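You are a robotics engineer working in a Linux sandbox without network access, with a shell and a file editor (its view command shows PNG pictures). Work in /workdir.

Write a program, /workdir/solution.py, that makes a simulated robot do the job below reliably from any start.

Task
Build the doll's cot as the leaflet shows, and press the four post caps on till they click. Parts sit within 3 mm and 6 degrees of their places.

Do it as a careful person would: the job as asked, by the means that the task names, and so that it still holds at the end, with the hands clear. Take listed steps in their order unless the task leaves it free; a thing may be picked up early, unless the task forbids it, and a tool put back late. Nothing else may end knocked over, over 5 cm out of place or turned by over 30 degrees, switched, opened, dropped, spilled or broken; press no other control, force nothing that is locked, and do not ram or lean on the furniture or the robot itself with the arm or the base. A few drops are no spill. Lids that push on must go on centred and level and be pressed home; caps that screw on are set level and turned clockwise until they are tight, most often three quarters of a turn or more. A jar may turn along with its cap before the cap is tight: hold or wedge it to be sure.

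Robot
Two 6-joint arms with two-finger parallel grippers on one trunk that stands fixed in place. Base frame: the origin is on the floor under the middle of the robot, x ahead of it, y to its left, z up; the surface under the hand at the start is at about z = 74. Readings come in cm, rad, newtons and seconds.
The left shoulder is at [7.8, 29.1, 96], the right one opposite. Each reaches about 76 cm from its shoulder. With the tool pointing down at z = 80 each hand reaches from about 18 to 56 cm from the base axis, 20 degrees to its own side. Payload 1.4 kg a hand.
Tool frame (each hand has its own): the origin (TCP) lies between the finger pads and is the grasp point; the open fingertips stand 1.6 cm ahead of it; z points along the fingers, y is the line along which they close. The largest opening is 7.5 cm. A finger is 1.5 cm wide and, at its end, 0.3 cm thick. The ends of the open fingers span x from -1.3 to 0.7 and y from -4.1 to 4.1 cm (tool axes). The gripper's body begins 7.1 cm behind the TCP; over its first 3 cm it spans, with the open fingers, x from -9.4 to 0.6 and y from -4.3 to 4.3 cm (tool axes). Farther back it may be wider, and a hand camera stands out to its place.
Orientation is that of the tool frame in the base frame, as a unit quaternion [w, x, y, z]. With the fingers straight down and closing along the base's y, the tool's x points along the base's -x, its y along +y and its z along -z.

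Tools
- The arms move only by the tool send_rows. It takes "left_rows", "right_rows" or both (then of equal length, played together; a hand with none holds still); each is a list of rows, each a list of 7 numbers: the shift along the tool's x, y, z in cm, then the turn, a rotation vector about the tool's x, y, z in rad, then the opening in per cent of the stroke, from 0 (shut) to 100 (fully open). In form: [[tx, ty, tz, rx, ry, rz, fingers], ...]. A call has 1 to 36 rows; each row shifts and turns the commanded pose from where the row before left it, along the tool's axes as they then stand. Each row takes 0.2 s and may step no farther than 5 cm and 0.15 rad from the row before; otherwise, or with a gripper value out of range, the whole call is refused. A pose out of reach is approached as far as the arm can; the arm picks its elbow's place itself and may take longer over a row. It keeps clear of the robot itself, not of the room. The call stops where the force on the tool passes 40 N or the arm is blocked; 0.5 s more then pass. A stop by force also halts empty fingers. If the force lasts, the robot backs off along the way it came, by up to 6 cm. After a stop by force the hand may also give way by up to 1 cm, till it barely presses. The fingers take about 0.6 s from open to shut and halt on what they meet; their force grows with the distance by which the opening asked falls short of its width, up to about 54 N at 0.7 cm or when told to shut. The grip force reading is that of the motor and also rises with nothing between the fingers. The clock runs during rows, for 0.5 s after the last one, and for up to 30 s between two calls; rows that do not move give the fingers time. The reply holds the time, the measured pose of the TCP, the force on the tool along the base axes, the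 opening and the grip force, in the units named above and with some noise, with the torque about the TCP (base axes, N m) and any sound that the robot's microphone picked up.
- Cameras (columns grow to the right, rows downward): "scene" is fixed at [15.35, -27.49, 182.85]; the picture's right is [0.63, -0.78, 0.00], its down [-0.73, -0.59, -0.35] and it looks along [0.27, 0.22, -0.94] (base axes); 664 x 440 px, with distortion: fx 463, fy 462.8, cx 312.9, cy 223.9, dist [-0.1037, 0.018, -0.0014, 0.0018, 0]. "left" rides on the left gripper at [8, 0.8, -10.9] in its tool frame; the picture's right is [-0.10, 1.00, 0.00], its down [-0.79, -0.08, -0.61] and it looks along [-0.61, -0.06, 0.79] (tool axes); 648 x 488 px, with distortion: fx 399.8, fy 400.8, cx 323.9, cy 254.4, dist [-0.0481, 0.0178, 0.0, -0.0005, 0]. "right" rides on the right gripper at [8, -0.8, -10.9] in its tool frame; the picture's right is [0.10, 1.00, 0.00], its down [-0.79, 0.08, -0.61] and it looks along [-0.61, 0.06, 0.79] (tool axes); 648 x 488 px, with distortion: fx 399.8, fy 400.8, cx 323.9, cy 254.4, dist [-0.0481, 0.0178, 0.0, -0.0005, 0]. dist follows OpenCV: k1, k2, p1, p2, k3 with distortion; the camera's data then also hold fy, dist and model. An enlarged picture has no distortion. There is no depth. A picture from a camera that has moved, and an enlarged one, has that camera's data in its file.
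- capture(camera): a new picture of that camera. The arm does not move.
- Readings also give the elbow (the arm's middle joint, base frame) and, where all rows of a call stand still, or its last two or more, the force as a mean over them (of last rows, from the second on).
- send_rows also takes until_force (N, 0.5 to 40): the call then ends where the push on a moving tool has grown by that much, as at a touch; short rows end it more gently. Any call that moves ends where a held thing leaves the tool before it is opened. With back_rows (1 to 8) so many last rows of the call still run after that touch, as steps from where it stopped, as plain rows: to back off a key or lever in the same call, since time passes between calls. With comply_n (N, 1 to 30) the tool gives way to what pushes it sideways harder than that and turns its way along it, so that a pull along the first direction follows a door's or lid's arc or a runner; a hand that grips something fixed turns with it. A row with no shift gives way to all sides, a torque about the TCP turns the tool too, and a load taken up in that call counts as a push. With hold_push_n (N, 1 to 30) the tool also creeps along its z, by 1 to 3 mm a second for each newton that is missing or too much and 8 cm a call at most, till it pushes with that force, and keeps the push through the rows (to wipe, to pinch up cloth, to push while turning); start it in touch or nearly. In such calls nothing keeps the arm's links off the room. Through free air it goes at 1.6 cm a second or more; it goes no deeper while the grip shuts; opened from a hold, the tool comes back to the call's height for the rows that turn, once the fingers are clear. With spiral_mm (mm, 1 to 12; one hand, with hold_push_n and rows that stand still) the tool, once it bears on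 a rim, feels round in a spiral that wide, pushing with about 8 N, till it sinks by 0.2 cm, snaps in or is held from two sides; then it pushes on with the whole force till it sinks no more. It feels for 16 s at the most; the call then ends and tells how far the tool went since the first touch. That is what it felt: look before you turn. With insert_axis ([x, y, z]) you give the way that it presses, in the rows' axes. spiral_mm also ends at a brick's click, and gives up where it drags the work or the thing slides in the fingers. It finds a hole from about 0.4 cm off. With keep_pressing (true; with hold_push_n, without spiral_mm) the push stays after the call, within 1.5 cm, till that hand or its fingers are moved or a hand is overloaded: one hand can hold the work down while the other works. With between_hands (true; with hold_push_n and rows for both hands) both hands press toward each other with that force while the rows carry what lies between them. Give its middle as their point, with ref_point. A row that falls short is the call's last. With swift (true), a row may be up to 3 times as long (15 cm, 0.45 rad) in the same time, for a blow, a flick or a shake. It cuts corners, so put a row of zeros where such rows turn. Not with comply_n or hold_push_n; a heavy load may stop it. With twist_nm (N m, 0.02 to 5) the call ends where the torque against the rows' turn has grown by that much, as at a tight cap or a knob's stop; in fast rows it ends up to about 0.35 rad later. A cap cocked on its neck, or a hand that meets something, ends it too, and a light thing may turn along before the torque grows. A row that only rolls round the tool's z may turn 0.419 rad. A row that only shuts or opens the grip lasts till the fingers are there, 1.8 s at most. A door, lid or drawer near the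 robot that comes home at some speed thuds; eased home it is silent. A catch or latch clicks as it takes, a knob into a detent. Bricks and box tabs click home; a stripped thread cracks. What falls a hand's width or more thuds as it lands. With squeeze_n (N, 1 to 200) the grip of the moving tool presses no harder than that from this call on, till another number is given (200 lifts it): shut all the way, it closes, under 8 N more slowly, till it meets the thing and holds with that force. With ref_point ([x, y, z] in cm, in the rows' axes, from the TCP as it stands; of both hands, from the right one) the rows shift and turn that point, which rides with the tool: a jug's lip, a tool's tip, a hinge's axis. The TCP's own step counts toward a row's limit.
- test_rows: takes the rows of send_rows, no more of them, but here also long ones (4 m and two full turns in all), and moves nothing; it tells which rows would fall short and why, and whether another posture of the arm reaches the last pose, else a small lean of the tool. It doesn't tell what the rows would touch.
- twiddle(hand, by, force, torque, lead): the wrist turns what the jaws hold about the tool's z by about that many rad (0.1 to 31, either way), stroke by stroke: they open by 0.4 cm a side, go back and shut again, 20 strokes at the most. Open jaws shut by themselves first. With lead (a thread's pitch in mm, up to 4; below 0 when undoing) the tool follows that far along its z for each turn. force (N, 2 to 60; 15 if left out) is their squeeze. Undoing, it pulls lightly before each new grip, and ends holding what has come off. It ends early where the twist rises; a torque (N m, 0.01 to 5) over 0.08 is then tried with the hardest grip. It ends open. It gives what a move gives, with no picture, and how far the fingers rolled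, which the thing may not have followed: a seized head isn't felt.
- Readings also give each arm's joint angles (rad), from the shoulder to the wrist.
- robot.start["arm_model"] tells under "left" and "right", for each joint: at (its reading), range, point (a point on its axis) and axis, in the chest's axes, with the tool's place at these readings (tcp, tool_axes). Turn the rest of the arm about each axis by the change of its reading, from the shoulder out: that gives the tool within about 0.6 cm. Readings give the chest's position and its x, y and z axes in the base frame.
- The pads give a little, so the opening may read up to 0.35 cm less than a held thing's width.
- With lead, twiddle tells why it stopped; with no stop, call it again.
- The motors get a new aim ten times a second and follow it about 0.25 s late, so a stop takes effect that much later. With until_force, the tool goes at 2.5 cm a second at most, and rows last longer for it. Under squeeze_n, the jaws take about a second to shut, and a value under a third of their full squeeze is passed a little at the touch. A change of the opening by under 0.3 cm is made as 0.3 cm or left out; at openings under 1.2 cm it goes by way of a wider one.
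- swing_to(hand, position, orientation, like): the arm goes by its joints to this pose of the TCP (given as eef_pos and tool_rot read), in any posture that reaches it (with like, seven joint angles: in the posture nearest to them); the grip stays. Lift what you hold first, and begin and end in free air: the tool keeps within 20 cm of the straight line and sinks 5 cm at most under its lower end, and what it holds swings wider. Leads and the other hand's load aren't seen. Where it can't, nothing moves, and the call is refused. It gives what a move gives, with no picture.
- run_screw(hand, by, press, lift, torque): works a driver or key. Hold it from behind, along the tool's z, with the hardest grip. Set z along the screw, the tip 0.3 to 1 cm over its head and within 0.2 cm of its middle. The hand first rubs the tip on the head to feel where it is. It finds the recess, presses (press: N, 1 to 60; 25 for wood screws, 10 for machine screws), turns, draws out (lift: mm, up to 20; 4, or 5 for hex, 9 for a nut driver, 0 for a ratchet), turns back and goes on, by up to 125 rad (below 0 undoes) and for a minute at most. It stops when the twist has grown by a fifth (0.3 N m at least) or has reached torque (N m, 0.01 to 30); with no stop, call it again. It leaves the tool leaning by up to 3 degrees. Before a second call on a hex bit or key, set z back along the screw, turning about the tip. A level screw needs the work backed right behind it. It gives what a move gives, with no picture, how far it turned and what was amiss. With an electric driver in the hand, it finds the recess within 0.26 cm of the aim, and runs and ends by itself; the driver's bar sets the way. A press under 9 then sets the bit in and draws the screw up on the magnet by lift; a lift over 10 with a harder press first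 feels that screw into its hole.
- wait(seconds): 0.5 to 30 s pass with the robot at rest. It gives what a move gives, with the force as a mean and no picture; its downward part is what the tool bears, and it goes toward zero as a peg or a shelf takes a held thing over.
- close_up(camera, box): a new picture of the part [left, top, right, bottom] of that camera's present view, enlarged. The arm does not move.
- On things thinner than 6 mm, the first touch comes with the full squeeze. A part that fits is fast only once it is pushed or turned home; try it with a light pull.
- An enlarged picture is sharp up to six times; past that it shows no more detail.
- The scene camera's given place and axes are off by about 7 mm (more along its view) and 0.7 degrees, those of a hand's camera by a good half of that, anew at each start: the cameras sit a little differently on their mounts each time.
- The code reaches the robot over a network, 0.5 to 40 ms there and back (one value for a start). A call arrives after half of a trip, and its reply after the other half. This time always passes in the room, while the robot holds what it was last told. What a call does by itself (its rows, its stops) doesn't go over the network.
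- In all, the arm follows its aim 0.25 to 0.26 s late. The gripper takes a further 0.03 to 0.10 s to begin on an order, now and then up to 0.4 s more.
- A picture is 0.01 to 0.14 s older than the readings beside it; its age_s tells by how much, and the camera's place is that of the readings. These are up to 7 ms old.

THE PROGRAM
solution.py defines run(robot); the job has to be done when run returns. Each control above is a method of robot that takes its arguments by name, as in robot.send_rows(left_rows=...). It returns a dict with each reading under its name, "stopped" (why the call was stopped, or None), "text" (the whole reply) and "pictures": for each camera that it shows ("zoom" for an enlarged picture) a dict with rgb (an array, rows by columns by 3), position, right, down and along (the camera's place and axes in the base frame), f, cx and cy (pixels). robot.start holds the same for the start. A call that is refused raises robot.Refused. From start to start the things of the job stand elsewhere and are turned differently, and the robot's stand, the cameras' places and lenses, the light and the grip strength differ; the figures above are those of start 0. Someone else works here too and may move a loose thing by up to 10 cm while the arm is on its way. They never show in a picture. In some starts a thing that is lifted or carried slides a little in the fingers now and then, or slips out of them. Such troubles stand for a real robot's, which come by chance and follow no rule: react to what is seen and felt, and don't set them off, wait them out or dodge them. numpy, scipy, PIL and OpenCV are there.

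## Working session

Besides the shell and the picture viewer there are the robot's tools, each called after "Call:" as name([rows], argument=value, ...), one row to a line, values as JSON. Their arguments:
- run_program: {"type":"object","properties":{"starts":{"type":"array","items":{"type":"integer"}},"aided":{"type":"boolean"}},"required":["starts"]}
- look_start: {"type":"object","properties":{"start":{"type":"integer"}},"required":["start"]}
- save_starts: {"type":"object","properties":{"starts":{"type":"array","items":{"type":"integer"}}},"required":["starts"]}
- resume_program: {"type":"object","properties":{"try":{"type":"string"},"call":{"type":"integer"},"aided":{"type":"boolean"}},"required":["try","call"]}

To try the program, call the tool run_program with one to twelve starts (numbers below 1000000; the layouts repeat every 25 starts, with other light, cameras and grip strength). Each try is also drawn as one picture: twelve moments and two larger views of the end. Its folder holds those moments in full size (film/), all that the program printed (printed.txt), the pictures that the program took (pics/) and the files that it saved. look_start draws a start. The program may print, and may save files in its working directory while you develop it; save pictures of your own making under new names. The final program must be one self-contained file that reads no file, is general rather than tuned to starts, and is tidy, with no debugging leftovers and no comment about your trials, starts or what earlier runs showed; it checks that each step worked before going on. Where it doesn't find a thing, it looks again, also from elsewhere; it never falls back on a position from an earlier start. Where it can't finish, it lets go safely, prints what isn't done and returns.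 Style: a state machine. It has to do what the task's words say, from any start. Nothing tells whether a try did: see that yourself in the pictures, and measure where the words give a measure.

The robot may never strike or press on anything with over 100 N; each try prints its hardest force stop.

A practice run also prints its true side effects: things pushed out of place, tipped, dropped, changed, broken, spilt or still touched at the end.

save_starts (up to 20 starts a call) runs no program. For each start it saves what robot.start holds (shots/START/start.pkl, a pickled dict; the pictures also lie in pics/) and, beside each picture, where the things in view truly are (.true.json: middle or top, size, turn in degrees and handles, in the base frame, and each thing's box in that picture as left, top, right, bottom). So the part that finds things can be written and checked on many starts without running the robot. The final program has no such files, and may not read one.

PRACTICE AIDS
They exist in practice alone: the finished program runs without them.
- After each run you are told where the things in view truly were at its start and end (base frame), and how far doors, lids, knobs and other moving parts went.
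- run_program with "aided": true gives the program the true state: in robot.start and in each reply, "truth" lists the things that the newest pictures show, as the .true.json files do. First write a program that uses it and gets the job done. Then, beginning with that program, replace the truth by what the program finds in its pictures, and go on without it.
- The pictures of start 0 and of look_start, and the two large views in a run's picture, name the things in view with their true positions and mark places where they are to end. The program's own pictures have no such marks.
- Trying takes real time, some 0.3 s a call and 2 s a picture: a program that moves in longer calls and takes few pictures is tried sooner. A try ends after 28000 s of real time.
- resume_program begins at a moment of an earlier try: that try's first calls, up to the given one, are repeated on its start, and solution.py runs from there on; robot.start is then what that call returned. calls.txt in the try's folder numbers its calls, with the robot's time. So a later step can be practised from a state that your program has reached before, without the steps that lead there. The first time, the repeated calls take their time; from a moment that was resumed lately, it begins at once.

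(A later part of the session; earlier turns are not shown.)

```bash
cd /workdir; wc -l src/*.py; tail -5 /tmp/shove2.txt; grep -c . /tmp/shove2.txt; grep -E "STUCK|SWEEP|LOOP|EXC" /tmp/shove2.txt /tmp/pa.txt /tmp/pb.txt | head -20
```

```text
   189 src/a_geom.py
    79 src/b_solid.py
   213 src/c_parts.py
   245 src/d_pic.py
   126 src/e_calib.py
   181 src/f_arm.py
   313 src/g_sight.py
    88 src/h_route.py
   243 src/i_plan.py
   360 src/j_planner.py
   114 src/l_moves.py
   542 src/m_job.py
  2693 total
23 4: top rail [ 38. -58.] gap 2.9 n14 lpppp (1s)
23 5: post cap [ 33. -27.] gap 3.1 n17 pp (1s)
23 6: slat [ 61. -47.] gap 2.3 n0 tttddeeeeeeeellpppp (10s)
23 7: slat [ 61. -46.] gap 2.2 n0 tttddeeeeeeeellpppp (9s)
23 9: slat [ 53. -46.] gap 2.6 n2 tddeeeeeeeellpppp (7s)
230
/tmp/shove2.txt:8 2: slat [ 38. -12.] gap 2.0 n1 t-----STUCKslat (553s)
/tmp/shove2.txt:17 8: post cap [ 51. -13.] gap 1.7 n15 ppp-----STUCKpost cap (54s)
/tmp/shove2.txt:21 6: top rail [ 72. -42.] gap 1.8 n2 [DRAG  rail 4]tddeeeeeeeel-----STUCKtop rail (95s)
/tmp/pa.txt:8 2: slat [ 38. -12.] gap 2.0 n1 t-----STUCKslat (553s)
/tmp/pb.txt:17 8: post cap [ 51. -13.] gap 1.7 n15 ppp-----STUCKpost cap (54s)
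/tmp/pb.txt:21 6: top rail [ 72. -42.] gap 1.8 n2 [DRAG  rail 4]tddeeeeeeeel-----STUCKtop rail (95s)
```

```bash
cd /workdir; cat src/m_job.py
```

```text
# ---------------------------------------------------------------- the job

SURVEY = {"left": (-0.9, -0.6, -0.3, 0.0, 0.3), "right": (0.9, 0.55, 0.2, -0.1, -0.4, -0.7)}  # headings
CALIBRATION_VIEWS = 4
MOST_SETBACKS, MOST_SECONDS = 9, 4000  # for one part, and for the job
FRAME_WEIGHT, DRAG_PUSH = 4.0, 2.5
PECKS = 0.05 * np.array([(0, 0), (0, 0), (2, 1), (-2, -1), (1, -2), (-1, 2), (4, 1), (-4, -1), (1, -4), (-1, 4)])


class Job:
    """The state machine: each state does one step and returns the next state."""

    def __init__(self, robot):
        self.link, self.calibration = Link(robot), Calibration()
        self.arms = {hand: Arm(self.link, self.calibration, hand) for hand in SIDE}
        self.sight = Sight(self.link, self.calibration)
        self.mover, self.planner = Mover(self.arms, self.sight), Planner(self.arms, self.sight)
        self.frame = self.sight.frame
        self.errand, self.searches, self.views = None, 0, []
        self.askew, self.watched, self.surveyed = np.eye(4), False, False
        self.loose_caps, self.silent_caps = [], 0

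    def step(self, state):
        try:
            return state()
        except (Trouble, np.linalg.LinAlgError) as trouble:
            print(f"Setback: {trouble}.")
            dbg("TROUBLE", trouble)
            self.planner.setbacks += 1
            return self.give_up if self.planner.setbacks > MOST_SETBACKS else self.recover

    @property
    def held(self):
        return next((thing for thing in self.sight.kit if isinstance(thing.parent, Arm)), None)

    # ---- finding the kit

    def survey(self):
        """Each hand looks over its side of the table."""
        for arm in self.arms.values():
            arm.find_aim()
            self.mover.rest(arm)
        self.views = []
        for hand, arm in self.arms.items():
            own = []
            for i, heading in enumerate(SURVEY[hand]):
                heading += 0.1 * self.planner.setbacks * (-1) ** self.planner.setbacks
                self.mover.go(arm, fan_pose(hand, heading, *((26, 105, 0.3) if i % 2 else (20, 100, 0.0))))
                own.append(self.sight.look(arm))
            self.mover.rest(arm)
            self.sight.learn_mount(own)
            self.views += own
        if not self.sight.take_stock(self.views):
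            raise Trouble("the frame is not in sight")
        return self.calibrate

    def calibrate(self):
        """Each hand looks at the frame from several sides, which tells how the hand truly lies."""
        for hand, arm in self.arms.items():
            height = OVERHEAD if self.sight.missing() else 12.0
            poses = self.mover.free_viewpoints(arm, apply(self.frame.pose, (0, 0, 6)), height)
            postures, taken = arm.solve(poses), [view.q for view in self.views if view.hand == hand]
            for _ in range(CALIBRATION_VIEWS):
                novelty = np.linalg.norm((postures[:, None] - taken) * [1, 1, 1, 1, 1, 0.5], axis=2).min(1)
                self.mover.go(arm, poses[novelty.argmax()])
                taken.append(arm.q)
                self.views.append(self.sight.look(arm))
                self.sight.sight_frame(self.views[-1], wide=True)
            self.mover.rest(arm)
        self.sight.take_stock(self.views)
        self.views, self.surveyed, self.planner.setbacks = [], True, 0
        return self.choose

    def search(self):
        """Looks over the table again, each time from other places, till nothing is missing."""
        self.searches += 1
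        middle = np.array([45, -12, TABLE]) if self.frame.place is None else self.frame.pose[:3, 3]
        spots = [middle + (x, y, 0)
                 for x, y in ((0, 0), (14, 0), (-14, 0), (8, 22), (-10, 22), (12, -24), (-12, -24), (0, -42))]
        for spot in spots:
            arm = self.arms["left" if spot[1] > (-1) ** self.searches * 12 else "right"]
            self.mover.rest(self.mover.other(arm))
            poses = self.mover.free_viewpoints(arm, spot)
            self.mover.visit(arm, poses, self.planner.dice.random(len(poses)))
            view = self.sight.look(arm)
            if self.sight.sight_frame(view, wide=True) or self.frame.place is not None:
                for thing in self.sight.missing():
                    self.sight.find(thing, [view])
            if not self.sight.missing():
                break
        return self.choose

    # ---- choosing and fetching

    def choose(self):
        if self.loose_caps:
            return self.press_cap
        if not self.planner.open_steps():
            return self.finish
        if self.link.readings["t"] > MOST_SECONDS or self.frame.place is None and self.searches >= 3:
            return self.give_up
        if self.frame.place is None or self.sight.missing() and self.searches < 2:
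            return self.search
        self.errand, self.askew, self.watched = self.planner.next_errand(self.held), np.eye(4), False
        if self.errand is None:
            self.planner.reconsider()
            self.searches = min(self.searches, 1)
            raise Trouble("there is no way to go on")
        return self.onward() if self.held else self.approach

    def onward(self):
        return self.hand_over if self.errand.sequel else self.carry if self.errand.slot else self.set_down

    def sighted(self, view, thing, wide=True):
        """Looks for a thing in a view, and at the frame if that is in it too."""
        was = thing.root.place
        if thing.root is self.frame:
            return self.sight.sight_frame(view, wide=True)
        self.sight.sight_frame(view, wide=self.planner.setbacks > 0)
        fit = self.sight.sight_loose(view, thing.root, wide)
        if not fit:
            thing.root.place = was
        return fit

    def seek(self, arm, thing, near):
        """Looks for a thing from above, from up to three places; and once more at it if it turns up elsewhere."""
        for _ in range(2):
            was, others = thing.pose, [other for other in self.planner.standing() if other.root is not thing.root]
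            views = self.mover.lookouts(arm, apply(was, (0, 0, min(thing.kind.height / 2, 6))), near, others)
            if not any(self.sighted(view, thing) for view in views):
                self.lose(thing.root)
            if not differs(was, thing.pose, 2.5, 0.4):
                return
            near = thing.pose @ inv(was) @ near

    def approach(self):
        """Goes to the thing and looks at it on the way and from close by."""
        errand = self.errand
        arm, thing, was = errand.arm, errand.thing, (errand.thing.pose, self.frame.pose)

        def moved_meanwhile():
            return differs(was[0], thing.pose, 1.5, 0.2) or differs(was[1], self.frame.pose, 1.0, 0.1)

        self.mover.rest(self.mover.other(arm))
        self.mover.rise(arm)
        arm.set_opening(errand.width + 2 * errand.spare)
        self.seek(arm, thing, thing.pose @ errand.grasp)
        if not moved_meanwhile():
            self.mover.go(arm, lifted(thing.pose @ errand.grasp, errand.lift))
            if (not self.sighted(self.sight.look(arm), thing, wide=False)
                    and in_view(arm.hand, arm.pose, apply(thing.pose, (0, 0, thing.kind.height / 2)))):
                self.seek(arm, thing, arm.pose)
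        dbg("change", to_vec(inv(was[0]) @ thing.pose))
        return self.choose if moved_meanwhile() else self.drag if isinstance(errand, Drag) else self.grip

    def descend(self, goal):
        """Comes straight down to just above a pose; sideways errors are put right before the fingertips can drag."""
        arm, lift = self.errand.arm, self.errand.lift
        if differs(arm.pose, lifted(goal, lift), 2.0, 0.2):
            self.mover.go(arm, lifted(goal, lift))
        arm.glide(lifted(goal, lift - 1.0))
        arm.settle(lifted(goal, lift - 1.0), within=0.25, tries=2)
        arm.glide(lifted(goal, 0.7), speed=0.9)
        dbg("descent", arm.miss(lifted(goal, 0.7), (0, 0, 0), 6))
        if differs(arm.pose, lifted(goal, 0.4), 1.4, 0.15):
            raise Trouble(f"the hand is held up over the {self.errand.thing.kind.name}")
        arm.settle(lifted(goal, 0.6), within=0.35, tries=2)

    def shut(self, errand, goal, spread):
        """Shuts the fingers on the thing, and from then on knows it as held."""
        arm, thing = errand.arm, errand.thing
        arm.settle(goal, within=0.12, tries=3)
        arm.settle(goal, within=0.25, tries=3)
        dbg("grasp miss", arm.miss(goal, (0, 0, 0), 6))
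        if differs(arm.pose, goal, 0.42, 0.1):
            raise Trouble(f"the hand is held up at the {thing.kind.name}")
        arm.set_opening(errand.width + 0.3)
        arm.set_opening(0)
        dbg("opening", arm.opening, errand.width)
        if not -0.45 < arm.opening - errand.width < 0.3:
            raise Trouble(f"the fingers missed the {thing.kind.name}")
        thing.place, thing.parent = from_vec(to_vec(inv(arm.pose) @ goal) * [1, 0, 1, 0, 1, 0]) @ inv(errand.grasp), arm
        self.calibration.put_held(thing.place, spread)
        self.planner.filled = {slot: part for slot, part in self.planner.filled.items() if part is not thing}

    def grip(self):
        errand = self.errand
        arm, goal = errand.arm, errand.thing.pose @ errand.grasp
        self.descend(goal)
        self.shut(errand, goal, IN_HAND)
        if errand.thing is self.frame:
            arm.effort = np.array([0, 0, FRAME_WEIGHT]), apply(self.frame.place, (0, 0, 5))
        arm.glide(lifted(arm.pose, errand.lift), free=False)
        self.draw_out(arm, 0.3)
        return self.onward()

    def draw_out(self, arm, gap):
        """Lifts a hand till it and its load are clear of what they were in."""
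        for _ in range(5):
            if gaps(arm.pose, self.mover.balls(arm), self.sight.known(but=self.mover.load(arm)))[0] < gap:
                arm.glide(lifted(arm.pose, 2.5), free=False)

    def drag(self):
        """Hooks the shut fingers over the far edge of a flat part and draws it along."""
        errand = self.errand
        arm, part, start = errand.arm, errand.thing, errand.thing.pose @ errand.grasp
        self.descend(start)
        arm.effort = np.array([0, 0, -DRAG_PUSH]), FINGERTIPS.mean(0)
        arm.glide(start, free=False)
        touched = arm.pose
        dbg("touch", arm.miss(start, (0, 0, 1.6), 6), arm.reading("ft_force"))
        arm.glide(errand.target @ errand.grasp, speed=0.8, free=False)
        dbg("drawn", arm.miss(errand.target @ errand.grasp, (0, 0, 1.6), 6), arm.reading("ft_force"))
        part.place = moved(part.place, (arm.pose - touched)[:3, 3] * [1, 1, 0])
        arm.relax()
        arm.glide(raised(arm.pose, errand.lift), free=False)
        self.seek(arm, part, arm.pose)
        dbg("dragged", to_vec(inv(errand.target) @ part.pose))
        return self.choose

    def let_go(self, arm, thing, place, parent=None):
        arm.relax()
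        arm.set_opening(arm.opening + 2 * RELEASE + 0.1)
        thing.place, thing.parent = place, parent

    def set_down(self):
        """Lays a part, or stands the frame, on the table."""
        errand = self.errand
        arm, thing = errand.arm, errand.thing
        above = lifted(errand.target @ inv(thing.place), errand.lift)
        if thing is self.frame:
            arm.glide(above, speed=1.0, free=False)
        else:
            self.mover.travel(arm, above)
            self.sight.sight_held(self.sight.look(arm), thing)
        arm.glide(lifted(errand.target @ inv(thing.place), 0.5), speed=1.0, free=False)
        arm.effort = NO_FORCE
        arm.glide(raised(errand.target, -0.15) @ inv(thing.place), free=False)
        self.let_go(arm, thing, flat(*thing.pose[:2, 3], TABLE, yaw_of(thing.pose)))
        if thing is self.frame:
            self.calibration.put_frame(thing.place, FRAME_MOVED / 4)
        arm.glide(lifted(arm.pose, errand.lift))
        self.seek(arm, thing, arm.pose)
        dbg("set down", to_vec(inv(errand.target) @ thing.pose))
        return self.choose

    def hand_over(self):
        """The other hand takes the board over in the air."""
        giver, board, sequel = self.errand.arm, self.errand.thing, self.errand.sequel
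        taker = sequel.arm
        self.mover.rest(taker)
        self.mover.travel(giver, self.errand.target @ inv(board.place))
        taker.set_opening(4.0)
        goal = board.pose @ sequel.grasp
        self.mover.go(taker, goal @ shift(z=-BACK_OFF))
        try:
            taker.glide(goal, speed=1.0)
            self.shut(sequel, goal, SLID * 0.6)
            self.errand = sequel
        finally:
            spare = self.mover.other(board.parent)
            spare.set_opening(4.0)
            spare.glide(spare.pose @ shift(z=-BACK_OFF))
        self.mover.rest(giver)
        return self.carry

    # ---- setting a part in

    def aim_at(self, height):
        """The tool's pose that has the held part so high above its place."""
        return raised(self.frame.pose @ self.errand.target @ self.askew, height) @ inv(self.errand.thing.place)

    def height(self, point=(0, 0, 0)):
        """How high a point of the held part's foot is above its place."""
        return apply(inv(self.frame.pose @ self.errand.target) @ self.errand.thing.pose, point)[..., 2]

    def carry(self):
        """Looks at the frame, and brings the part over its slot."""
        arm, part, was = self.errand.arm, self.errand.thing, self.frame.pose
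        self.mover.rest(self.mover.other(arm))
        self.seek(arm, self.frame, self.aim_at(0))
        if differs(was, self.frame.pose, 1.0, 0.1):
            return self.choose
        if part.kind not in BOARDS:
            self.sight.sight_held(self.sight.look(arm), part)
        if part.kind in DIPS:
            self.cock(0, 0)
        self.mover.go(arm, self.aim_at(self.errand.slot.entries[0] + 1.5))
        self.watched = part.kind in BOARDS
        if self.watched:
            self.mover.watch(part, self.aim_at(0))
        self.sight_both()
        if differs(was, self.frame.pose, 1.0, 0.1):
            return self.choose
        return self.dip if part.kind in DIPS else self.enter

    def cock(self, x, y):
        way = DIPS[self.errand.thing.kind]
        self.askew = way.cocked(self.errand.grasp, x, way.inset + y, way.roll)

    def sight_both(self):
        """Looks at the frame and the held part; with the other hand too for a board, which its own sees edgewise."""
        arm, part = self.errand.arm, self.errand.thing
        views = [self.sight.look(eye) for eye in [self.mover.other(arm)] * self.watched + [arm]]
        frame_seen = any([self.sight.sight_frame(view, wide=view is views[0]) for view in views])
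        part_seen = any(self.sight.sight_held(view, part)
                        for view in (views[:1] if part.kind in BOARDS else views[::-1]))
        if not (frame_seen and part_seen):
            if self.watched:
                raise Trouble(f"the {(part if frame_seen else self.frame).kind.name} is out of sight")
            self.watched = True
            self.mover.watch(part, self.aim_at(0))
            self.sight_both()

    def foot(self):
        """The point of the tool that is steered, and how much a turn counts."""
        part = self.errand.thing
        return part.place[:3, 3], max(6.0, part.kind.half.max())

    def align(self, height):
        """Brings the held part to rest so high above its place, by sight."""
        arm = self.errand.arm
        for _ in range(3):
            for stop in np.arange(height, self.height() - self.askew[2, 3] - 0.3, 0.5)[::-1]:
                arm.creep(self.aim_at(stop), *self.foot())
            arm.settle(self.aim_at(height), *self.foot(), 0.07)
            self.sight_both()
            dbg("miss", arm.miss(self.aim_at(height), *self.foot()))
            if norm(arm.miss(self.aim_at(height), *self.foot())[:2]) < 0.1:
                break

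    def touch_down(self, entry):
        self.align(entry + 0.5)
        for stop in (0.3, 0.1, -0.15):
            self.errand.arm.creep(self.aim_at(entry + stop), *self.foot())

    def back_out(self, entry):
        arm = self.errand.arm
        arm.relax()
        arm.glide(raised(arm.pose, entry + 1.2 + self.askew[2, 3] - self.height()), free=False)
        self.calibration.doubt(self.calibration.FRAME, FRAME_NUDGED)
        self.sight_both()

    def enter(self):
        """Lowers the part onto its opening; where it does not sink in, lifts it and tries close by."""
        arm, part, entry = self.errand.arm, self.errand.thing, self.errand.slot.entries[0]
        self.link.heard = ""
        for x, y in PECKS * (1 + self.planner.setbacks % 2):
            self.askew = shift(x, y)
            self.touch_down(entry)
            arm.glide(raised(arm.pose, -0.5), free=False)
            arm.press((0, 0, -4), self.foot()[0])
            dbg("  press", self.height() - entry)
            if self.height() < entry - (0.8 if part.kind is RAIL else 0.45):
                return self.seat
            self.back_out(entry)
        raise Trouble(f"the {part.kind.name} does not go in")

    def dip(self):
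        """Dips one end of a slat or board into its guide, then sways the other end down into the guide opposite."""
        arm, part, (top, entry) = self.errand.arm, self.errand.thing, self.errand.slot.entries
        way = DIPS[part.kind]
        corners = way.corners(self.errand.grasp)
        if part.kind in BOARDS:
            self.align(top + 0.6)
        for x, y in PECKS:
            self.cock(x, y)
            self.touch_down(entry)
            arm.press((0, 0, -2.5), apply(part.place, corners[0]))
            dbg("  press", self.height(corners) - entry)
            if self.height(corners[0]) < entry - 0.38:
                path = []
                for depth, *sway in way.sway:
                    self.askew = way.cocked(self.errand.grasp, x, *sway)
                    path.append(self.aim_at(entry + depth))
                arm.follow(arm.solve(np.array(path)), still=1, free=False)
                arm.press((0, 0, -2), apply(part.place, corners[1]))
                dbg("  swayed", self.height(corners) - entry)
            arm.relax()
            self.calibration.doubt(self.calibration.FRAME, FRAME_NUDGED)
            self.sight_both()
            depths = self.height(corners) - entry
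            dbg("  corners", depths)
            if depths.max() < -0.3:
                return self.seat
            if part.kind in BOARDS and abs(depths).min() < 0.3:
                self.learn_touch(corners[abs(depths).argmin()])
            self.back_out(entry)
        raise Trouble(f"the {part.kind.name} does not go in")

    def learn_touch(self, corner):
        """A corner of the board rests on a post, which tells its height better than a picture does."""
        calibration, arm = self.calibration, self.errand.arm

        def gap_at(x):
            return apply(calibration.tool(arm.hand, arm.q, x) @ calibration.held(x), corner)[2] - TABLE - POST_TOP

        calibration.learn_touch(gap_at, 0.05)
        self.errand.thing.place, self.frame.place = calibration.held(), calibration.frame()

    def seat(self):
        """Pushes the part home, a cap till it clicks, and lets go."""
        errand = self.errand
        arm, part = errand.arm, errand.thing
        self.askew = np.eye(4)
        arm.glide(self.aim_at(0), speed=0.8, free=False)
        dbg("  down", self.height())
        for _ in range(0 if self.height() > 1.3 else 6 if part.kind is CAP else 3):
            arm.press((0, 0, -4.5), self.foot()[0])
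            dbg("  home", self.height(), arm.reading("ft_force"), self.link.heard)
            if self.clicked() if part.kind is CAP else self.height() < 0.1:
                break
        if self.height() > (1.3 if part.kind is CAP else 0.4):
            self.back_out(errand.slot.entries[-1])
            raise Trouble(f"the {part.kind.name} sticks")
        self.let_go(arm, part, errand.target, self.frame)
        self.planner.filled[errand.slot] = part
        if part.kind is CAP and not self.clicked():
            self.loose_caps.append(errand)
        arm.glide(raised(arm.pose, 3.0))
        return self.go_on if part.kind is CAP and self.clicked() else self.check

    def go_on(self):
        self.planner.setbacks = 0
        return self.choose

    def clicked(self):
        return "snap" in self.link.heard or "click" in self.link.heard

    def press_cap(self):
        """Presses on a cap that has not clicked yet, with the tips of the shut fingers."""
        self.errand = errand = self.loose_caps[0]
        arm, top = errand.arm, apply(errand.thing.pose, (0, 0, CAP.height))
        goal = errand.thing.pose @ errand.grasp
        tips = apply(goal, FINGERTIPS)
        goal = moved(goal, top - np.r_[tips.mean(0)[:2], tips[:, 2].min()])
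        self.mover.rest(self.mover.other(arm))
        self.mover.travel(arm, raised(goal, errand.lift))
        arm.set_opening(0)
        self.descend(goal)
        arm.settle(raised(goal, 0.1), FINGERTIPS.mean(0))
        self.link.heard = ""
        for _ in range(7):
            if not self.clicked():
                arm.press((0, 0, -4.5), FINGERTIPS.mean(0))
                dbg("  tip", arm.miss(goal, FINGERTIPS.mean(0), 6), arm.reading("ft_force"))
        arm.relax()
        arm.glide(raised(arm.pose, errand.lift))
        self.silent_caps += not self.clicked()
        self.loose_caps.remove(errand)
        return self.choose

    def looks_at(self, part):
        """Views of a part in the frame: from where a hand is, then from above."""
        arm = self.errand.arm
        yield self.sight.look(self.mover.other(arm) if self.watched else arm)
        self.mover.rest(self.mover.other(arm))
        yield from self.mover.lookouts(arm, apply(part.pose, (0, 0, part.kind.height / 2)), arm.pose)

    def check(self):
        """Looks whether the part sits in its place. If the views show it askew or absent, the slot is open again."""
        errand, part = self.errand, self.errand.thing
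        self.calibration.doubt(self.calibration.FRAME, FRAME_NUDGED)
        askew, empty = [], 0
        for view in self.looks_at(part):
            if self.sight.sight_frame(view):
                fit, other = (self.sight.fit_placed(view, part, free) for free in (False, True))
                dbg("placed", fit.count, round(fit.share, 2), fit.x, truth_error(self.sight, part), round(fit.colour, 2), "other", other.hits, fit.hits, other.x)
                proud = (other.good(25, 0.6, 0.0) and other.hits > 1.25 * fit.hits
                         and (other.pose - part.pose)[2, 3] > 0.2)
                if proud or fit.good(25, 0.6, 0.0) and fit.x[2] > 0.3:
                    askew.append(other.pose)
                elif fit.good(25, 0.55, 0.0):
                    break
                empty += fit.count >= 25 and max(fit.colour, other.colour) < 0.25
            if len(askew) == 2 or empty == 3:
                del self.planner.filled[errand.slot]
                self.loose_caps = [loose for loose in self.loose_caps if loose is not errand]
                if len(askew) < 2:
                    self.lose(part)
                part.place = inv(self.frame.pose) @ askew[-1]
                raise Trouble(f"the {part.kind.name} sits askew")
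        return self.go_on

    # ---- setbacks and the end

    def lose(self, thing):
        thing.place, thing.parent, self.searches = None, None, 0
        raise Trouble(f"the {thing.kind.name} is gone")

    def recover(self):
        """Takes stock of what the hands still hold, and draws them back."""
        for arm in self.arms.values():
            if self.errand and (arm is self.errand.arm or self.watched):
                arm.failures.append(arm.q)
            thing = next(iter(self.mover.load(arm)), None)
            if thing and arm.opening < GRASPS[thing.kind].widths[0] - 0.35:
                dbg("LOST", thing.kind.name, thing.pose[:3, 3])
                thing.place, thing.parent, self.searches, thing = None, None, 0, None
            if thing is self.frame:
                self.errand.target = flat(*thing.pose[:2, 3], TABLE, yaw_of(thing.pose))
                return self.set_down
            arm.relax()
            if not thing and arm.grip == 0:
                arm.set_opening(arm.opening + 1.2)
            self.draw_out(arm, 1.0)
        return self.choose if self.surveyed else self.survey

    def park(self):
        for arm in self.arms.values():
            self.mover.rest(arm)

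    def finish(self):
        self.park()
        print(f"Not done: {self.silent_caps} of the caps did not click." if self.silent_caps else "The cot is built.")

    def lay_down(self):
        self.errand = self.held and self.planner.relay(self.held)
        if self.errand:
            self.set_down()

    def give_up(self):
        """Lays down what is held, draws the hands back and says what is left to do."""
        for action in (self.lay_down, self.park):
            try:
                action()
            except Trouble as trouble:
                print(f"Setback: {trouble}.")
        left = [f"{len(self.planner.open_slots(step))} {' or '.join(kind.name for kind in step[0].kinds)}"
                for step in self.planner.open_steps()]
        if self.loose_caps or self.silent_caps:
            left.append(f"the click of {len(self.loose_caps) + self.silent_caps} post cap")
        print("Not done:", ", ".join(left or ["drawing the hands back"]))


def run(robot):
    job = Job(robot)
    state = job.survey
    while state:
        state = job.step(state)
```

```bash
cd /workdir; cat src/j_planner.py
```

```text
# ---------------------------------------------------------------- what to do next

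LOOSE = (SLAT, RAIL, CAP)
FOOTPRINT = np.array([(x, y, z, 1.6) for x in np.linspace(-POST_X, POST_X, 9) for y in np.linspace(-POST_Y, POST_Y, 5)
                      for z in (1, 6, 14)])
MEETINGS = flat_places(range(24, 45, 5), range(-12, 13, 6), 0, np.arange(24) * math.pi / 12)
MEETING_HEIGHTS, BACK_OFF = (87, 91, 95), 6.0


def matched(costs):
    """The rows and columns of the cheapest one-to-one pairs, and their costs."""
    costs = np.minimum(costs, HOPELESS)
    rows, columns = optimize.linear_sum_assignment(costs)
    return rows, columns, costs[rows, columns]


class Planner:
    """Picks the next errand. Parts that cannot be taken when their turn comes are laid handy first,
    and the frame is moved to another `site` if some slot cannot be reached where it stands."""

    def __init__(self, arms, sight):
        self.arms, self.sight, self.frame = arms, sight, sight.frame
        self.filled, self.site, self.weighed, self.ground = {}, None, None, np.zeros((0, 2))
        self.setbacks, self.dice = 0, np.random.default_rng(0)

    def open_slots(self, step):
        return [slot for slot in step if slot not in self.filled]

    def open_steps(self):
        return [step for step in STEPS if self.open_slots(step)]

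    def spare(self, step):
        return [thing for thing in self.sight.known(but=self.filled.values()) if thing.kind in step[0].kinds]

    def standing(self, but=None):
        return [thing for thing in self.sight.known(but=[but]) if not isinstance(thing.root.parent, Arm)]

    def left_over(self, step, but=None):
        """What stands round the cot when a step begins."""
        used = [kind for earlier in STEPS[:STEPS.index(step)] for kind in earlier[0].kinds]
        return [thing for thing in self.standing(but) if thing.root is not self.frame and thing.kind not in used]

    def later(self, site, step, part):
        """What may stand round a part when its turn comes."""
        return self.left_over(step, part) + built(site, step, slack=0.5)

    def note_ground(self):
        """There is table wherever a thing has stood, and in between."""
        feet = [apply(thing.pose, thing.kind.body.corners[thing.kind.body.corners[:, 2] < 1])
                for thing in self.standing() if thing.parent is None]
        self.ground = np.vstack([self.ground, np.vstack(feet)[:, :2]])
        self.ground = self.ground[ConvexHull(self.ground).vertices]

    def on_table(self, kind, places):
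        edges = ConvexHull(self.ground).equations
        corners = np.array([(sx * kind.half[0], sy * kind.half[1], 0, 1) for sx in BOTH for sy in BOTH])
        corners = corners @ places.transpose(0, 2, 1)
        return (corners[..., :2] @ edges[:, :2].T + edges[:, 2]).max((1, 2)) < (1.6 if kind in HOOKS else 0.5)

    def free_places(self, kind, pitch, balls, things):
        """Places on the table with room for a thing, and how much room there is."""
        yaws = np.arange(0, max(kind.symmetry - 0.1, 0.1), math.pi / 12)
        places = flat_places(np.arange(22, 62, pitch), np.arange(-56, 30, pitch), TABLE, yaws)
        places = places[self.on_table(kind, places)]
        gap = clearance(places, balls, things, 6.0)
        return places[gap > 1.5], gap[gap > 1.5]

    # ---- costs

    def varied(self, costs):
        """After a setback, other ways than the best ones get a chance."""
        return costs + self.dice.uniform(0, min(self.setbacks, 3), costs.shape)

    def takings(self, arm, part, things):
        if isinstance(part.parent, Arm):
            apart = np.linalg.norm((GRASPS[part.kind].poses - inv(part.place)) * [10, 10, 10, 1], axis=(2, 3))
            return np.where((apart == apart.min()) & (part.parent is arm), 0.0, np.inf)
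        return self.varied(grasp_costs(arm, part.kind, part.pose, things))

    def puttings(self, arm, kind, site, slot, things):
        costs = grasp_costs(arm, kind, site @ slot.place, things, slot.heights)
        if kind in DIPS:
            cocked, heights = site @ slot.place @ COCKED[kind], (slot.entries[1] - 0.6, slot.heights[-1])
            costs = np.maximum(costs, grasp_costs(arm, kind, cocked, things, heights))
        return np.where(GRASPS[kind].pitches[:, None] < 0, np.inf, self.varied(costs))

    def cot_at(self, site, slack=0.0):
        """The frame and what is in it now, as they would stand at a site."""
        return [Thing(thing.kind, site @ inv(self.frame.pose) @ thing.pose, slack=slack)
                for thing in self.sight.group(self.frame)]

    def takeable(self, part, things):
        return any(grasp_costs(arm, part.kind, part.pose, things).min() < AWKWARD for arm in self.arms.values())

    def stranded(self):
        return [part for part in self.standing()
                if part.kind in LOOSE and part.parent is None and not self.takeable(part, self.standing(part))]

    def supply(self, part, things):
        """The cost of getting a part into each hand in each shape of grasp: at once, and by any means."""
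        grasps = GRASPS[part.kind]
        direct = np.array([self.takings(arm, part, things).min(1) for arm in self.arms.values()]) + grasps.costs
        if part.kind in BOARDS:
            return direct, np.minimum(direct, (direct[::-1, :, None] + passing_costs(part.kind)).min(1) + grasps.costs)
        return direct, np.minimum(direct, RELAY_COST + grasps.costs)

    def fits(self, kind, site, step, slot, but=None):
        """The cost of setting a part in, for each hand and each shape of grasp."""
        things = self.left_over(step, but) + built(site, step, slot)
        return np.array([self.puttings(arm, kind, site, slot, things).min(1) for arm in self.arms.values()])

    @staticmethod
    def totals(parts, supplies, fits):
        """The least cost of each part at each slot."""
        return np.array([[(supply + fit[part.kind]).min((1, 2)) for part, supply in zip(parts, supplies)]
                         for fit in fits])

    def pairings(self, site, step):
        """A part for each open slot: (slot, part, cost, whether it can go there at once), with the frame at a site."""
        slots, parts = self.open_slots(step), self.spare(step)
        supplies = [self.supply(part, self.later(site, step, part)) for part in parts]
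        fits = [{kind: self.fits(kind, site, step, slot) for kind in slot.kinds} for slot in slots]
        costs = self.totals(parts, supplies, fits).reshape(len(slots), -1, 2)
        return [(slots[i], parts[j], cost, costs[i, j, 0] <= cost) for i, j, cost in zip(*matched(costs[..., 1]))]

    def rough_costs(self, sites, step):
        """About what a step costs with the frame at each of many sites."""
        def fit(arm, kind, slot):
            tight = fitting_costs(arm.hand, kind, slot)
            costs, free = np.full((len(sites), *tight.shape), np.inf), np.isfinite(tight)
            poses = sites[:, None] @ (slot.place @ GRASPS[kind].poses[free])
            costs[:, free] = reach_costs(arm, poses, slot.heights) + tight[free]
            return costs.min(2)

        parts = self.spare(step)
        supplies = [self.supply(part, [thing for thing in self.left_over(step, part) if thing.kind not in LOOSE])[1]
                    for part in parts]
        fits = [{kind: np.stack([fit(arm, kind, slot) for arm in self.arms.values()], 1) for kind in slot.kinds}
                for slot in self.open_slots(step)]
        costs = self.totals(parts, supplies, fits)
        return np.array([matched(costs[..., k])[2].sum() for k in range(len(sites))]) if parts else 0.0

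    # ---- errands

    def in_the_way(self, site):
        return [thing for thing in self.standing()
                if thing.kind in LOOSE and thing.parent is None and clearance(site, FOOTPRINT, [thing])[0] < 1.2]

    def frame_errand(self, site):
        """Carries the frame to a site along a straight line."""
        things = [thing for thing in self.standing() if thing not in self.in_the_way(site)]
        others, there = [thing for thing in things if thing.root is not self.frame], self.cot_at(site)
        errands = []
        for arm in self.arms.values():
            errand = Errand(arm, self.frame, self.takings(arm, self.frame, things),
                            grasp_costs(arm, FRAME, site, others + there), site)
            way = [between(self.frame.pose, errand.target, share) for share in np.linspace(0, 1, 12)]
            way = raised(way, errand.lift)
            if (np.isfinite(errand.cost) and clearance(way, FOOTPRINT, others).min() > 0.8
                    and room(arm.solve(way @ errand.grasp)).min() > LEAST_ROOM
                    and clearance(way @ errand.grasp, hand_balls(arm.hand, errand.width), others + BODY).min() > 0.8):
                errands.append(errand)
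        return cheapest(errands)

    def outlook(self, site, stranded):
        """The costs of the rest of the job with the frame at a site."""
        costs = [cost for step in self.open_steps() for _, _, cost, _ in self.pairings(site, step)]
        for part in stranded:
            step = next(step for step in STEPS if part.kind in step[0].kinds)
            soon = [thing for thing in self.standing(part) if thing.root is not self.frame] + self.cot_at(site, 0.5)
            if part in self.in_the_way(site) or not any(self.takeable(part, things) or self.drag(part, things)
                                                        for things in (soon, self.later(site, step, part))):
                costs.append(HOPELESS)
        return costs

    def better_site(self):
        """Where the frame has to go for all parts and slots to be in reach, or None if it may as well stay."""
        here, stranded = self.frame.pose, self.stranded()
        costs = self.outlook(here, stranded)
        if max(costs) < 0.8 * AWKWARD:
            return None
        fixed = [thing for thing in self.standing() if thing.kind not in LOOSE and thing.root is not self.frame]
        sites, gap = self.free_places(FRAME, 2.5, FOOTPRINT, fixed)
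        turns = wrap(np.arctan2(sites[:, 1, 0], sites[:, 0, 0]) - yaw_of(here), math.pi)
        sites[:, :3, :3] = hinge(2, yaw_of(here) + turns)[:, :3, :3]
        effort = 0.15 * np.linalg.norm(sites[:, :3, 3] - here[:3, 3], axis=1) + 1.5 * abs(turns) + 8 / gap
        effort += sum(RELAY_COST / 2 * (clearance(sites, FOOTPRINT, [thing]) < 1.2)
                      for thing in self.standing() if thing.kind in LOOSE)
        guess = effort + sum(2 * (12 - clearance(sites, FOOTPRINT, [part], 12)) for part in stranded)
        guess += np.min([(reach_costs(arm, sites[:, None, None] @ GRASPS[FRAME].poses, (0,)).min(2)
                          + self.takings(arm, self.frame, fixed).min(1)).min(1) for arm in self.arms.values()], 0)
        near = np.argsort(guess)[:min(1200, np.isfinite(guess).sum())]
        near = near[np.argsort(guess[near] + sum(self.rough_costs(sites[near], step) for step in self.open_steps()))]
        options = [(sum(costs) - 2, True, here)]
        for k in near[:300]:
            errand = all(differs(site, sites[k], 3.0, 0.3) for *_, site in options) and self.frame_errand(sites[k])
            if errand:
                costs = self.outlook(sites[k], stranded)
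                options.append((sum(costs) + effort[k] / 2 + errand.cost, max(costs) >= HOPELESS, sites[k]))
            if len(options) > 30 or sum(not hopeless for _, hopeless, _ in options) > 5:
                break
        best = min(options, key=lambda option: option[0])
        return None if best is options[0] else best[2]

    def relay(self, part, step=None, slot=None):
        """Lays a part down nearby; for a slot, so that a hand can take it from there when its turn comes."""
        kind, grasps, things, arms = part.kind, GRASPS[part.kind], self.standing(but=part), list(self.arms.values())
        site = self.frame.pose if self.site is None else self.site
        spots, gap = self.free_places(kind, 3.0, skin_balls(kind, np.eye(4)),
                                      things + [Thing(PLOT, T) for T in (site, self.frame.pose)])
        takings = [self.takings(arm, part, things) for arm in arms]
        poses = spots[:, None, None] @ grasps.poses
        reach = np.stack([reach_costs(arm, poses, grasps.heights).min(2) for arm in arms], 1) + grasps.costs
        distances = np.linalg.norm(spots[:, :3, 3] - part.pose[:3, 3], axis=1)
        costs = (reach + np.min(takings, 2)).min((1, 2)) + 0.05 * distances + 6 / gap
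        if slot:
            fits = self.fits(kind, site, step, slot, but=part)
            costs += (reach + fits).min((1, 2))
        for k in np.argsort(costs)[:min(40, np.isfinite(costs).sum())]:
            errand = cheapest(Errand(arm, part, taking, grasp_costs(arm, kind, spots[k], things), spots[k])
                              for arm, taking in zip(arms, takings))
            if errand and (not slot or (self.supply(Thing(kind, spots[k]), self.later(site, step, part))[0]
                                        + fits).min() < RELAY_COST):
                return errand
        return None

    def drag(self, part, things):
        """Draws a flat part to where it can be taken, or at least nearer."""
        if part.kind not in HOOKS:
            return None
        hooks, skin, drags = HOOKS[part.kind], skin_balls(part.kind, np.eye(4)), []
        poses, least = part.pose @ hooks.poses, min(clearance(part.pose, skin, things)[0] - 0.1, 0.8)

        def hook_costs(arm, by, wanted):
            costs = np.where(wanted < HOPELESS, reach_costs(arm, moved(poses, by), (0, Drag.lift)), np.inf)
            return costs + gap_costs(arm.hand, moved(poses, by), (0, Drag.lift), np.zeros(len(poses)), things,
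                                     np.isfinite(costs))

        def pulled(arm, costs, by):
            """The cheapest hook for a pull with room for the hand all along the way."""
            costs = (costs + 0.2 * hook_costs(arm, by, hook_costs(arm, by / 2, costs)))[:, 0]
            for k in np.argsort(costs)[:min(30, np.isfinite(costs).sum())]:
                way = [moved(poses[k, 0], share * by) for share in np.linspace(0, 1, 2 + int(2 * norm(by)))]
                if clearance(way, hand_balls(arm.hand, 0), things).min() > 0.4:
                    return Drag(arm, part, hooks.poses[k, 0], moved(part.pose, by), costs[k])
            return None

        for arm in self.arms.values():
            first, pulls = self.varied(0.5 * hook_costs(arm, (0, 0, 0), 0.0)) + 3 * poses[..., 2, 2], []
            if not np.isfinite(first).any():
                continue
            for swerve, length in itertools.product(np.linspace(-1.6, 1.6, 13), (4, 7, 10, 14, 19, 25)):
                by = -apply(turn(z=azimuth(arm.hand, part.pose[:3, 3]) + swerve), (length, 0, 0))
                way = unit(by) @ part.pose[:3, :3]
                facing, lever = hooks.normals @ way, abs(np.cross(hooks.spots, way)[:, 2])
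                costs = first + np.where(facing < -0.6, 3 * facing + 0.4 * lever, np.inf)[:, None]
                if (np.isfinite(costs).any() and self.on_table(part.kind, moved(part.pose, by)[None])[0]
                        and clearance([moved(part.pose, share * by) for share in np.linspace(0, 1, length)],
                                      skin, things).min() > least):
                    taking = min(grasp_costs(other, part.kind, moved(part.pose, by), things).min()
                                 for other in self.arms.values())
                    taking = min(taking, AWKWARD if length * math.cos(swerve) > 3 else np.inf)
                    pulls.append((2 * taking + 0.2 * length + 0.5 * abs(swerve) + costs, by))
            pulls.sort(key=lambda pull: pull[0].min())
            drags += itertools.islice(filter(None, (pulled(arm, *pull) for pull in pulls)), 5)
        return cheapest(drags)

    def handover(self, giver, part, slot):
        """One hand takes a board and passes it, high over the table, to the other, which sets it in."""
        grasps, things = GRASPS[part.kind], self.standing(but=part)
        taker = next(arm for arm in self.arms.values() if arm is not giver)
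        taking = self.takings(giver, part, things)
        putting = self.puttings(taker, part.kind, self.frame.pose, slot, things)
        places = np.vstack([raised(MEETINGS, height) for height in MEETING_HEIGHTS])
        places = places[clearance(places, skin_balls(part.kind, np.eye(4)), things) > 3]

        def meeting_costs(arm, poses):
            return sum(reach_costs(arm, places[:, None] @ (poses @ shift(z=-back)), (0,)) for back in (0, BACK_OFF)) / 2

        ends = (taking.min(1) + grasps.costs)[:, None] + passing_costs(part.kind) + putting.min(1) + grasps.costs
        givings, gettings = np.unravel_index(np.argsort(ends, axis=None)[:200:8], ends.shape)
        costs = ends[givings, gettings] + meeting_costs(giver, grasps.poses[givings, 0])
        costs += meeting_costs(taker, grasps.poses[gettings, 1])
        stops = [shift(), shift(z=-BACK_OFF)]
        for best in np.argsort(costs, axis=None)[:min(300, np.isfinite(costs).sum())]:
            k, pair = np.unravel_index(best, costs.shape)
            given, got = givings[pair], gettings[pair]
            if all(gaps(places[k] @ T @ stops, hand_balls(arm.hand, 4), things + BODY).min() > 2.5
                   for arm, T in ((giver, grasps.poses[given, 0]), (taker, grasps.poses[got, 1]))):
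                errand = Errand(giver, part, taking, only(taking, given, 0), places[k])
                errand.sequel = Errand(taker, part, only(putting, got, 1), putting, slot.place, slot)
                errand.cost = costs[k, pair]
                return errand
        return None

    def insertion(self, part, slot):
        things = self.standing(but=part)
        strays = [thing for thing in things if thing is not self.frame and thing not in self.filled.values()]
        if clearance([raised(self.frame.pose @ slot.place, height) for height in slot.heights],
                     skin_balls(part.kind, np.eye(4)), strays).min() < 0:
            return None
        errand = cheapest(Errand(arm, part, self.takings(arm, part, things),
                                 self.puttings(arm, part.kind, self.frame.pose, slot, things), slot.place, slot)
                          for arm in self.arms.values())
        if part.kind in BOARDS and (errand is None or errand.cost > PASSING_COST):
            return cheapest([errand] + [self.handover(arm, part, slot) for arm in self.arms.values()])
        return errand

    def preparation(self):
        """The next errand that has to come before the building, if there is one."""
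        self.note_ground()
        errand = next(filter(None, (self.drag(part, self.standing(part)) for part in self.stranded())), None)
        if errand:
            return errand
        if self.weighed is None or differs(self.weighed, self.frame.pose, 1.5, 0.15):
            self.site, self.weighed = self.better_site(), self.frame.pose
        site = self.frame.pose if self.site is None else self.site
        blocking = [] if self.site is None else self.in_the_way(site)
        for step in self.open_steps():
            if step[0].kinds[0] in LOOSE:
                for slot, part, cost, direct in self.pairings(site, step):
                    if part in blocking or not direct and cost < HOPELESS:
                        errand = self.relay(part, step, slot) or part in blocking and self.relay(part)
                        if errand:
                            return errand
        return None if self.site is None else self.frame_errand(site)

    def moving_on(self, slot, part):
        """A spindle gets to the other hand by way of a hole that can be filled again."""
        return cheapest(self.insertion(placed, slot) for hole, placed in self.filled.items()
                        if placed.kind is SPINDLE and self.insertion(part, hole))

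    def next_insertion(self, held):
        """Far slots are filled first, as parts in the near ones could bar the way."""
        step = self.open_steps()[0]
        pairs = [(slot, part) for slot, part, *_ in self.pairings(self.frame.pose, step)]
        pairs.sort(key=lambda pair: -apply(self.frame.pose, pair[0].place[:3, 3])[0])
        for slot, part in pairs + list(itertools.product(self.open_slots(step), self.spare(step))):
            if held in (None, part):
                errand = self.insertion(part, slot) or part.kind is SPINDLE and not held and self.moving_on(slot, part)
                if errand:
                    return errand
        return None

    def reconsider(self):
        """The frame's site is to be weighed anew, and now and then the parts that are due are to be looked for anew."""
        self.weighed = None
        for part in self.spare(self.open_steps()[0]):
            if part.parent is None and self.setbacks % 3 == 2:
                part.place = None

    def next_errand(self, held):
        if held is self.frame:
            return None
        if held:
            fitting = held in self.spare(self.open_steps()[0]) and not (held.kind in LOOSE and self.setbacks % 3 == 2)
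            return fitting and self.next_insertion(held) or held.kind in LOOSE and self.relay(held) or None
        return self.preparation() or self.next_insertion(None)
```

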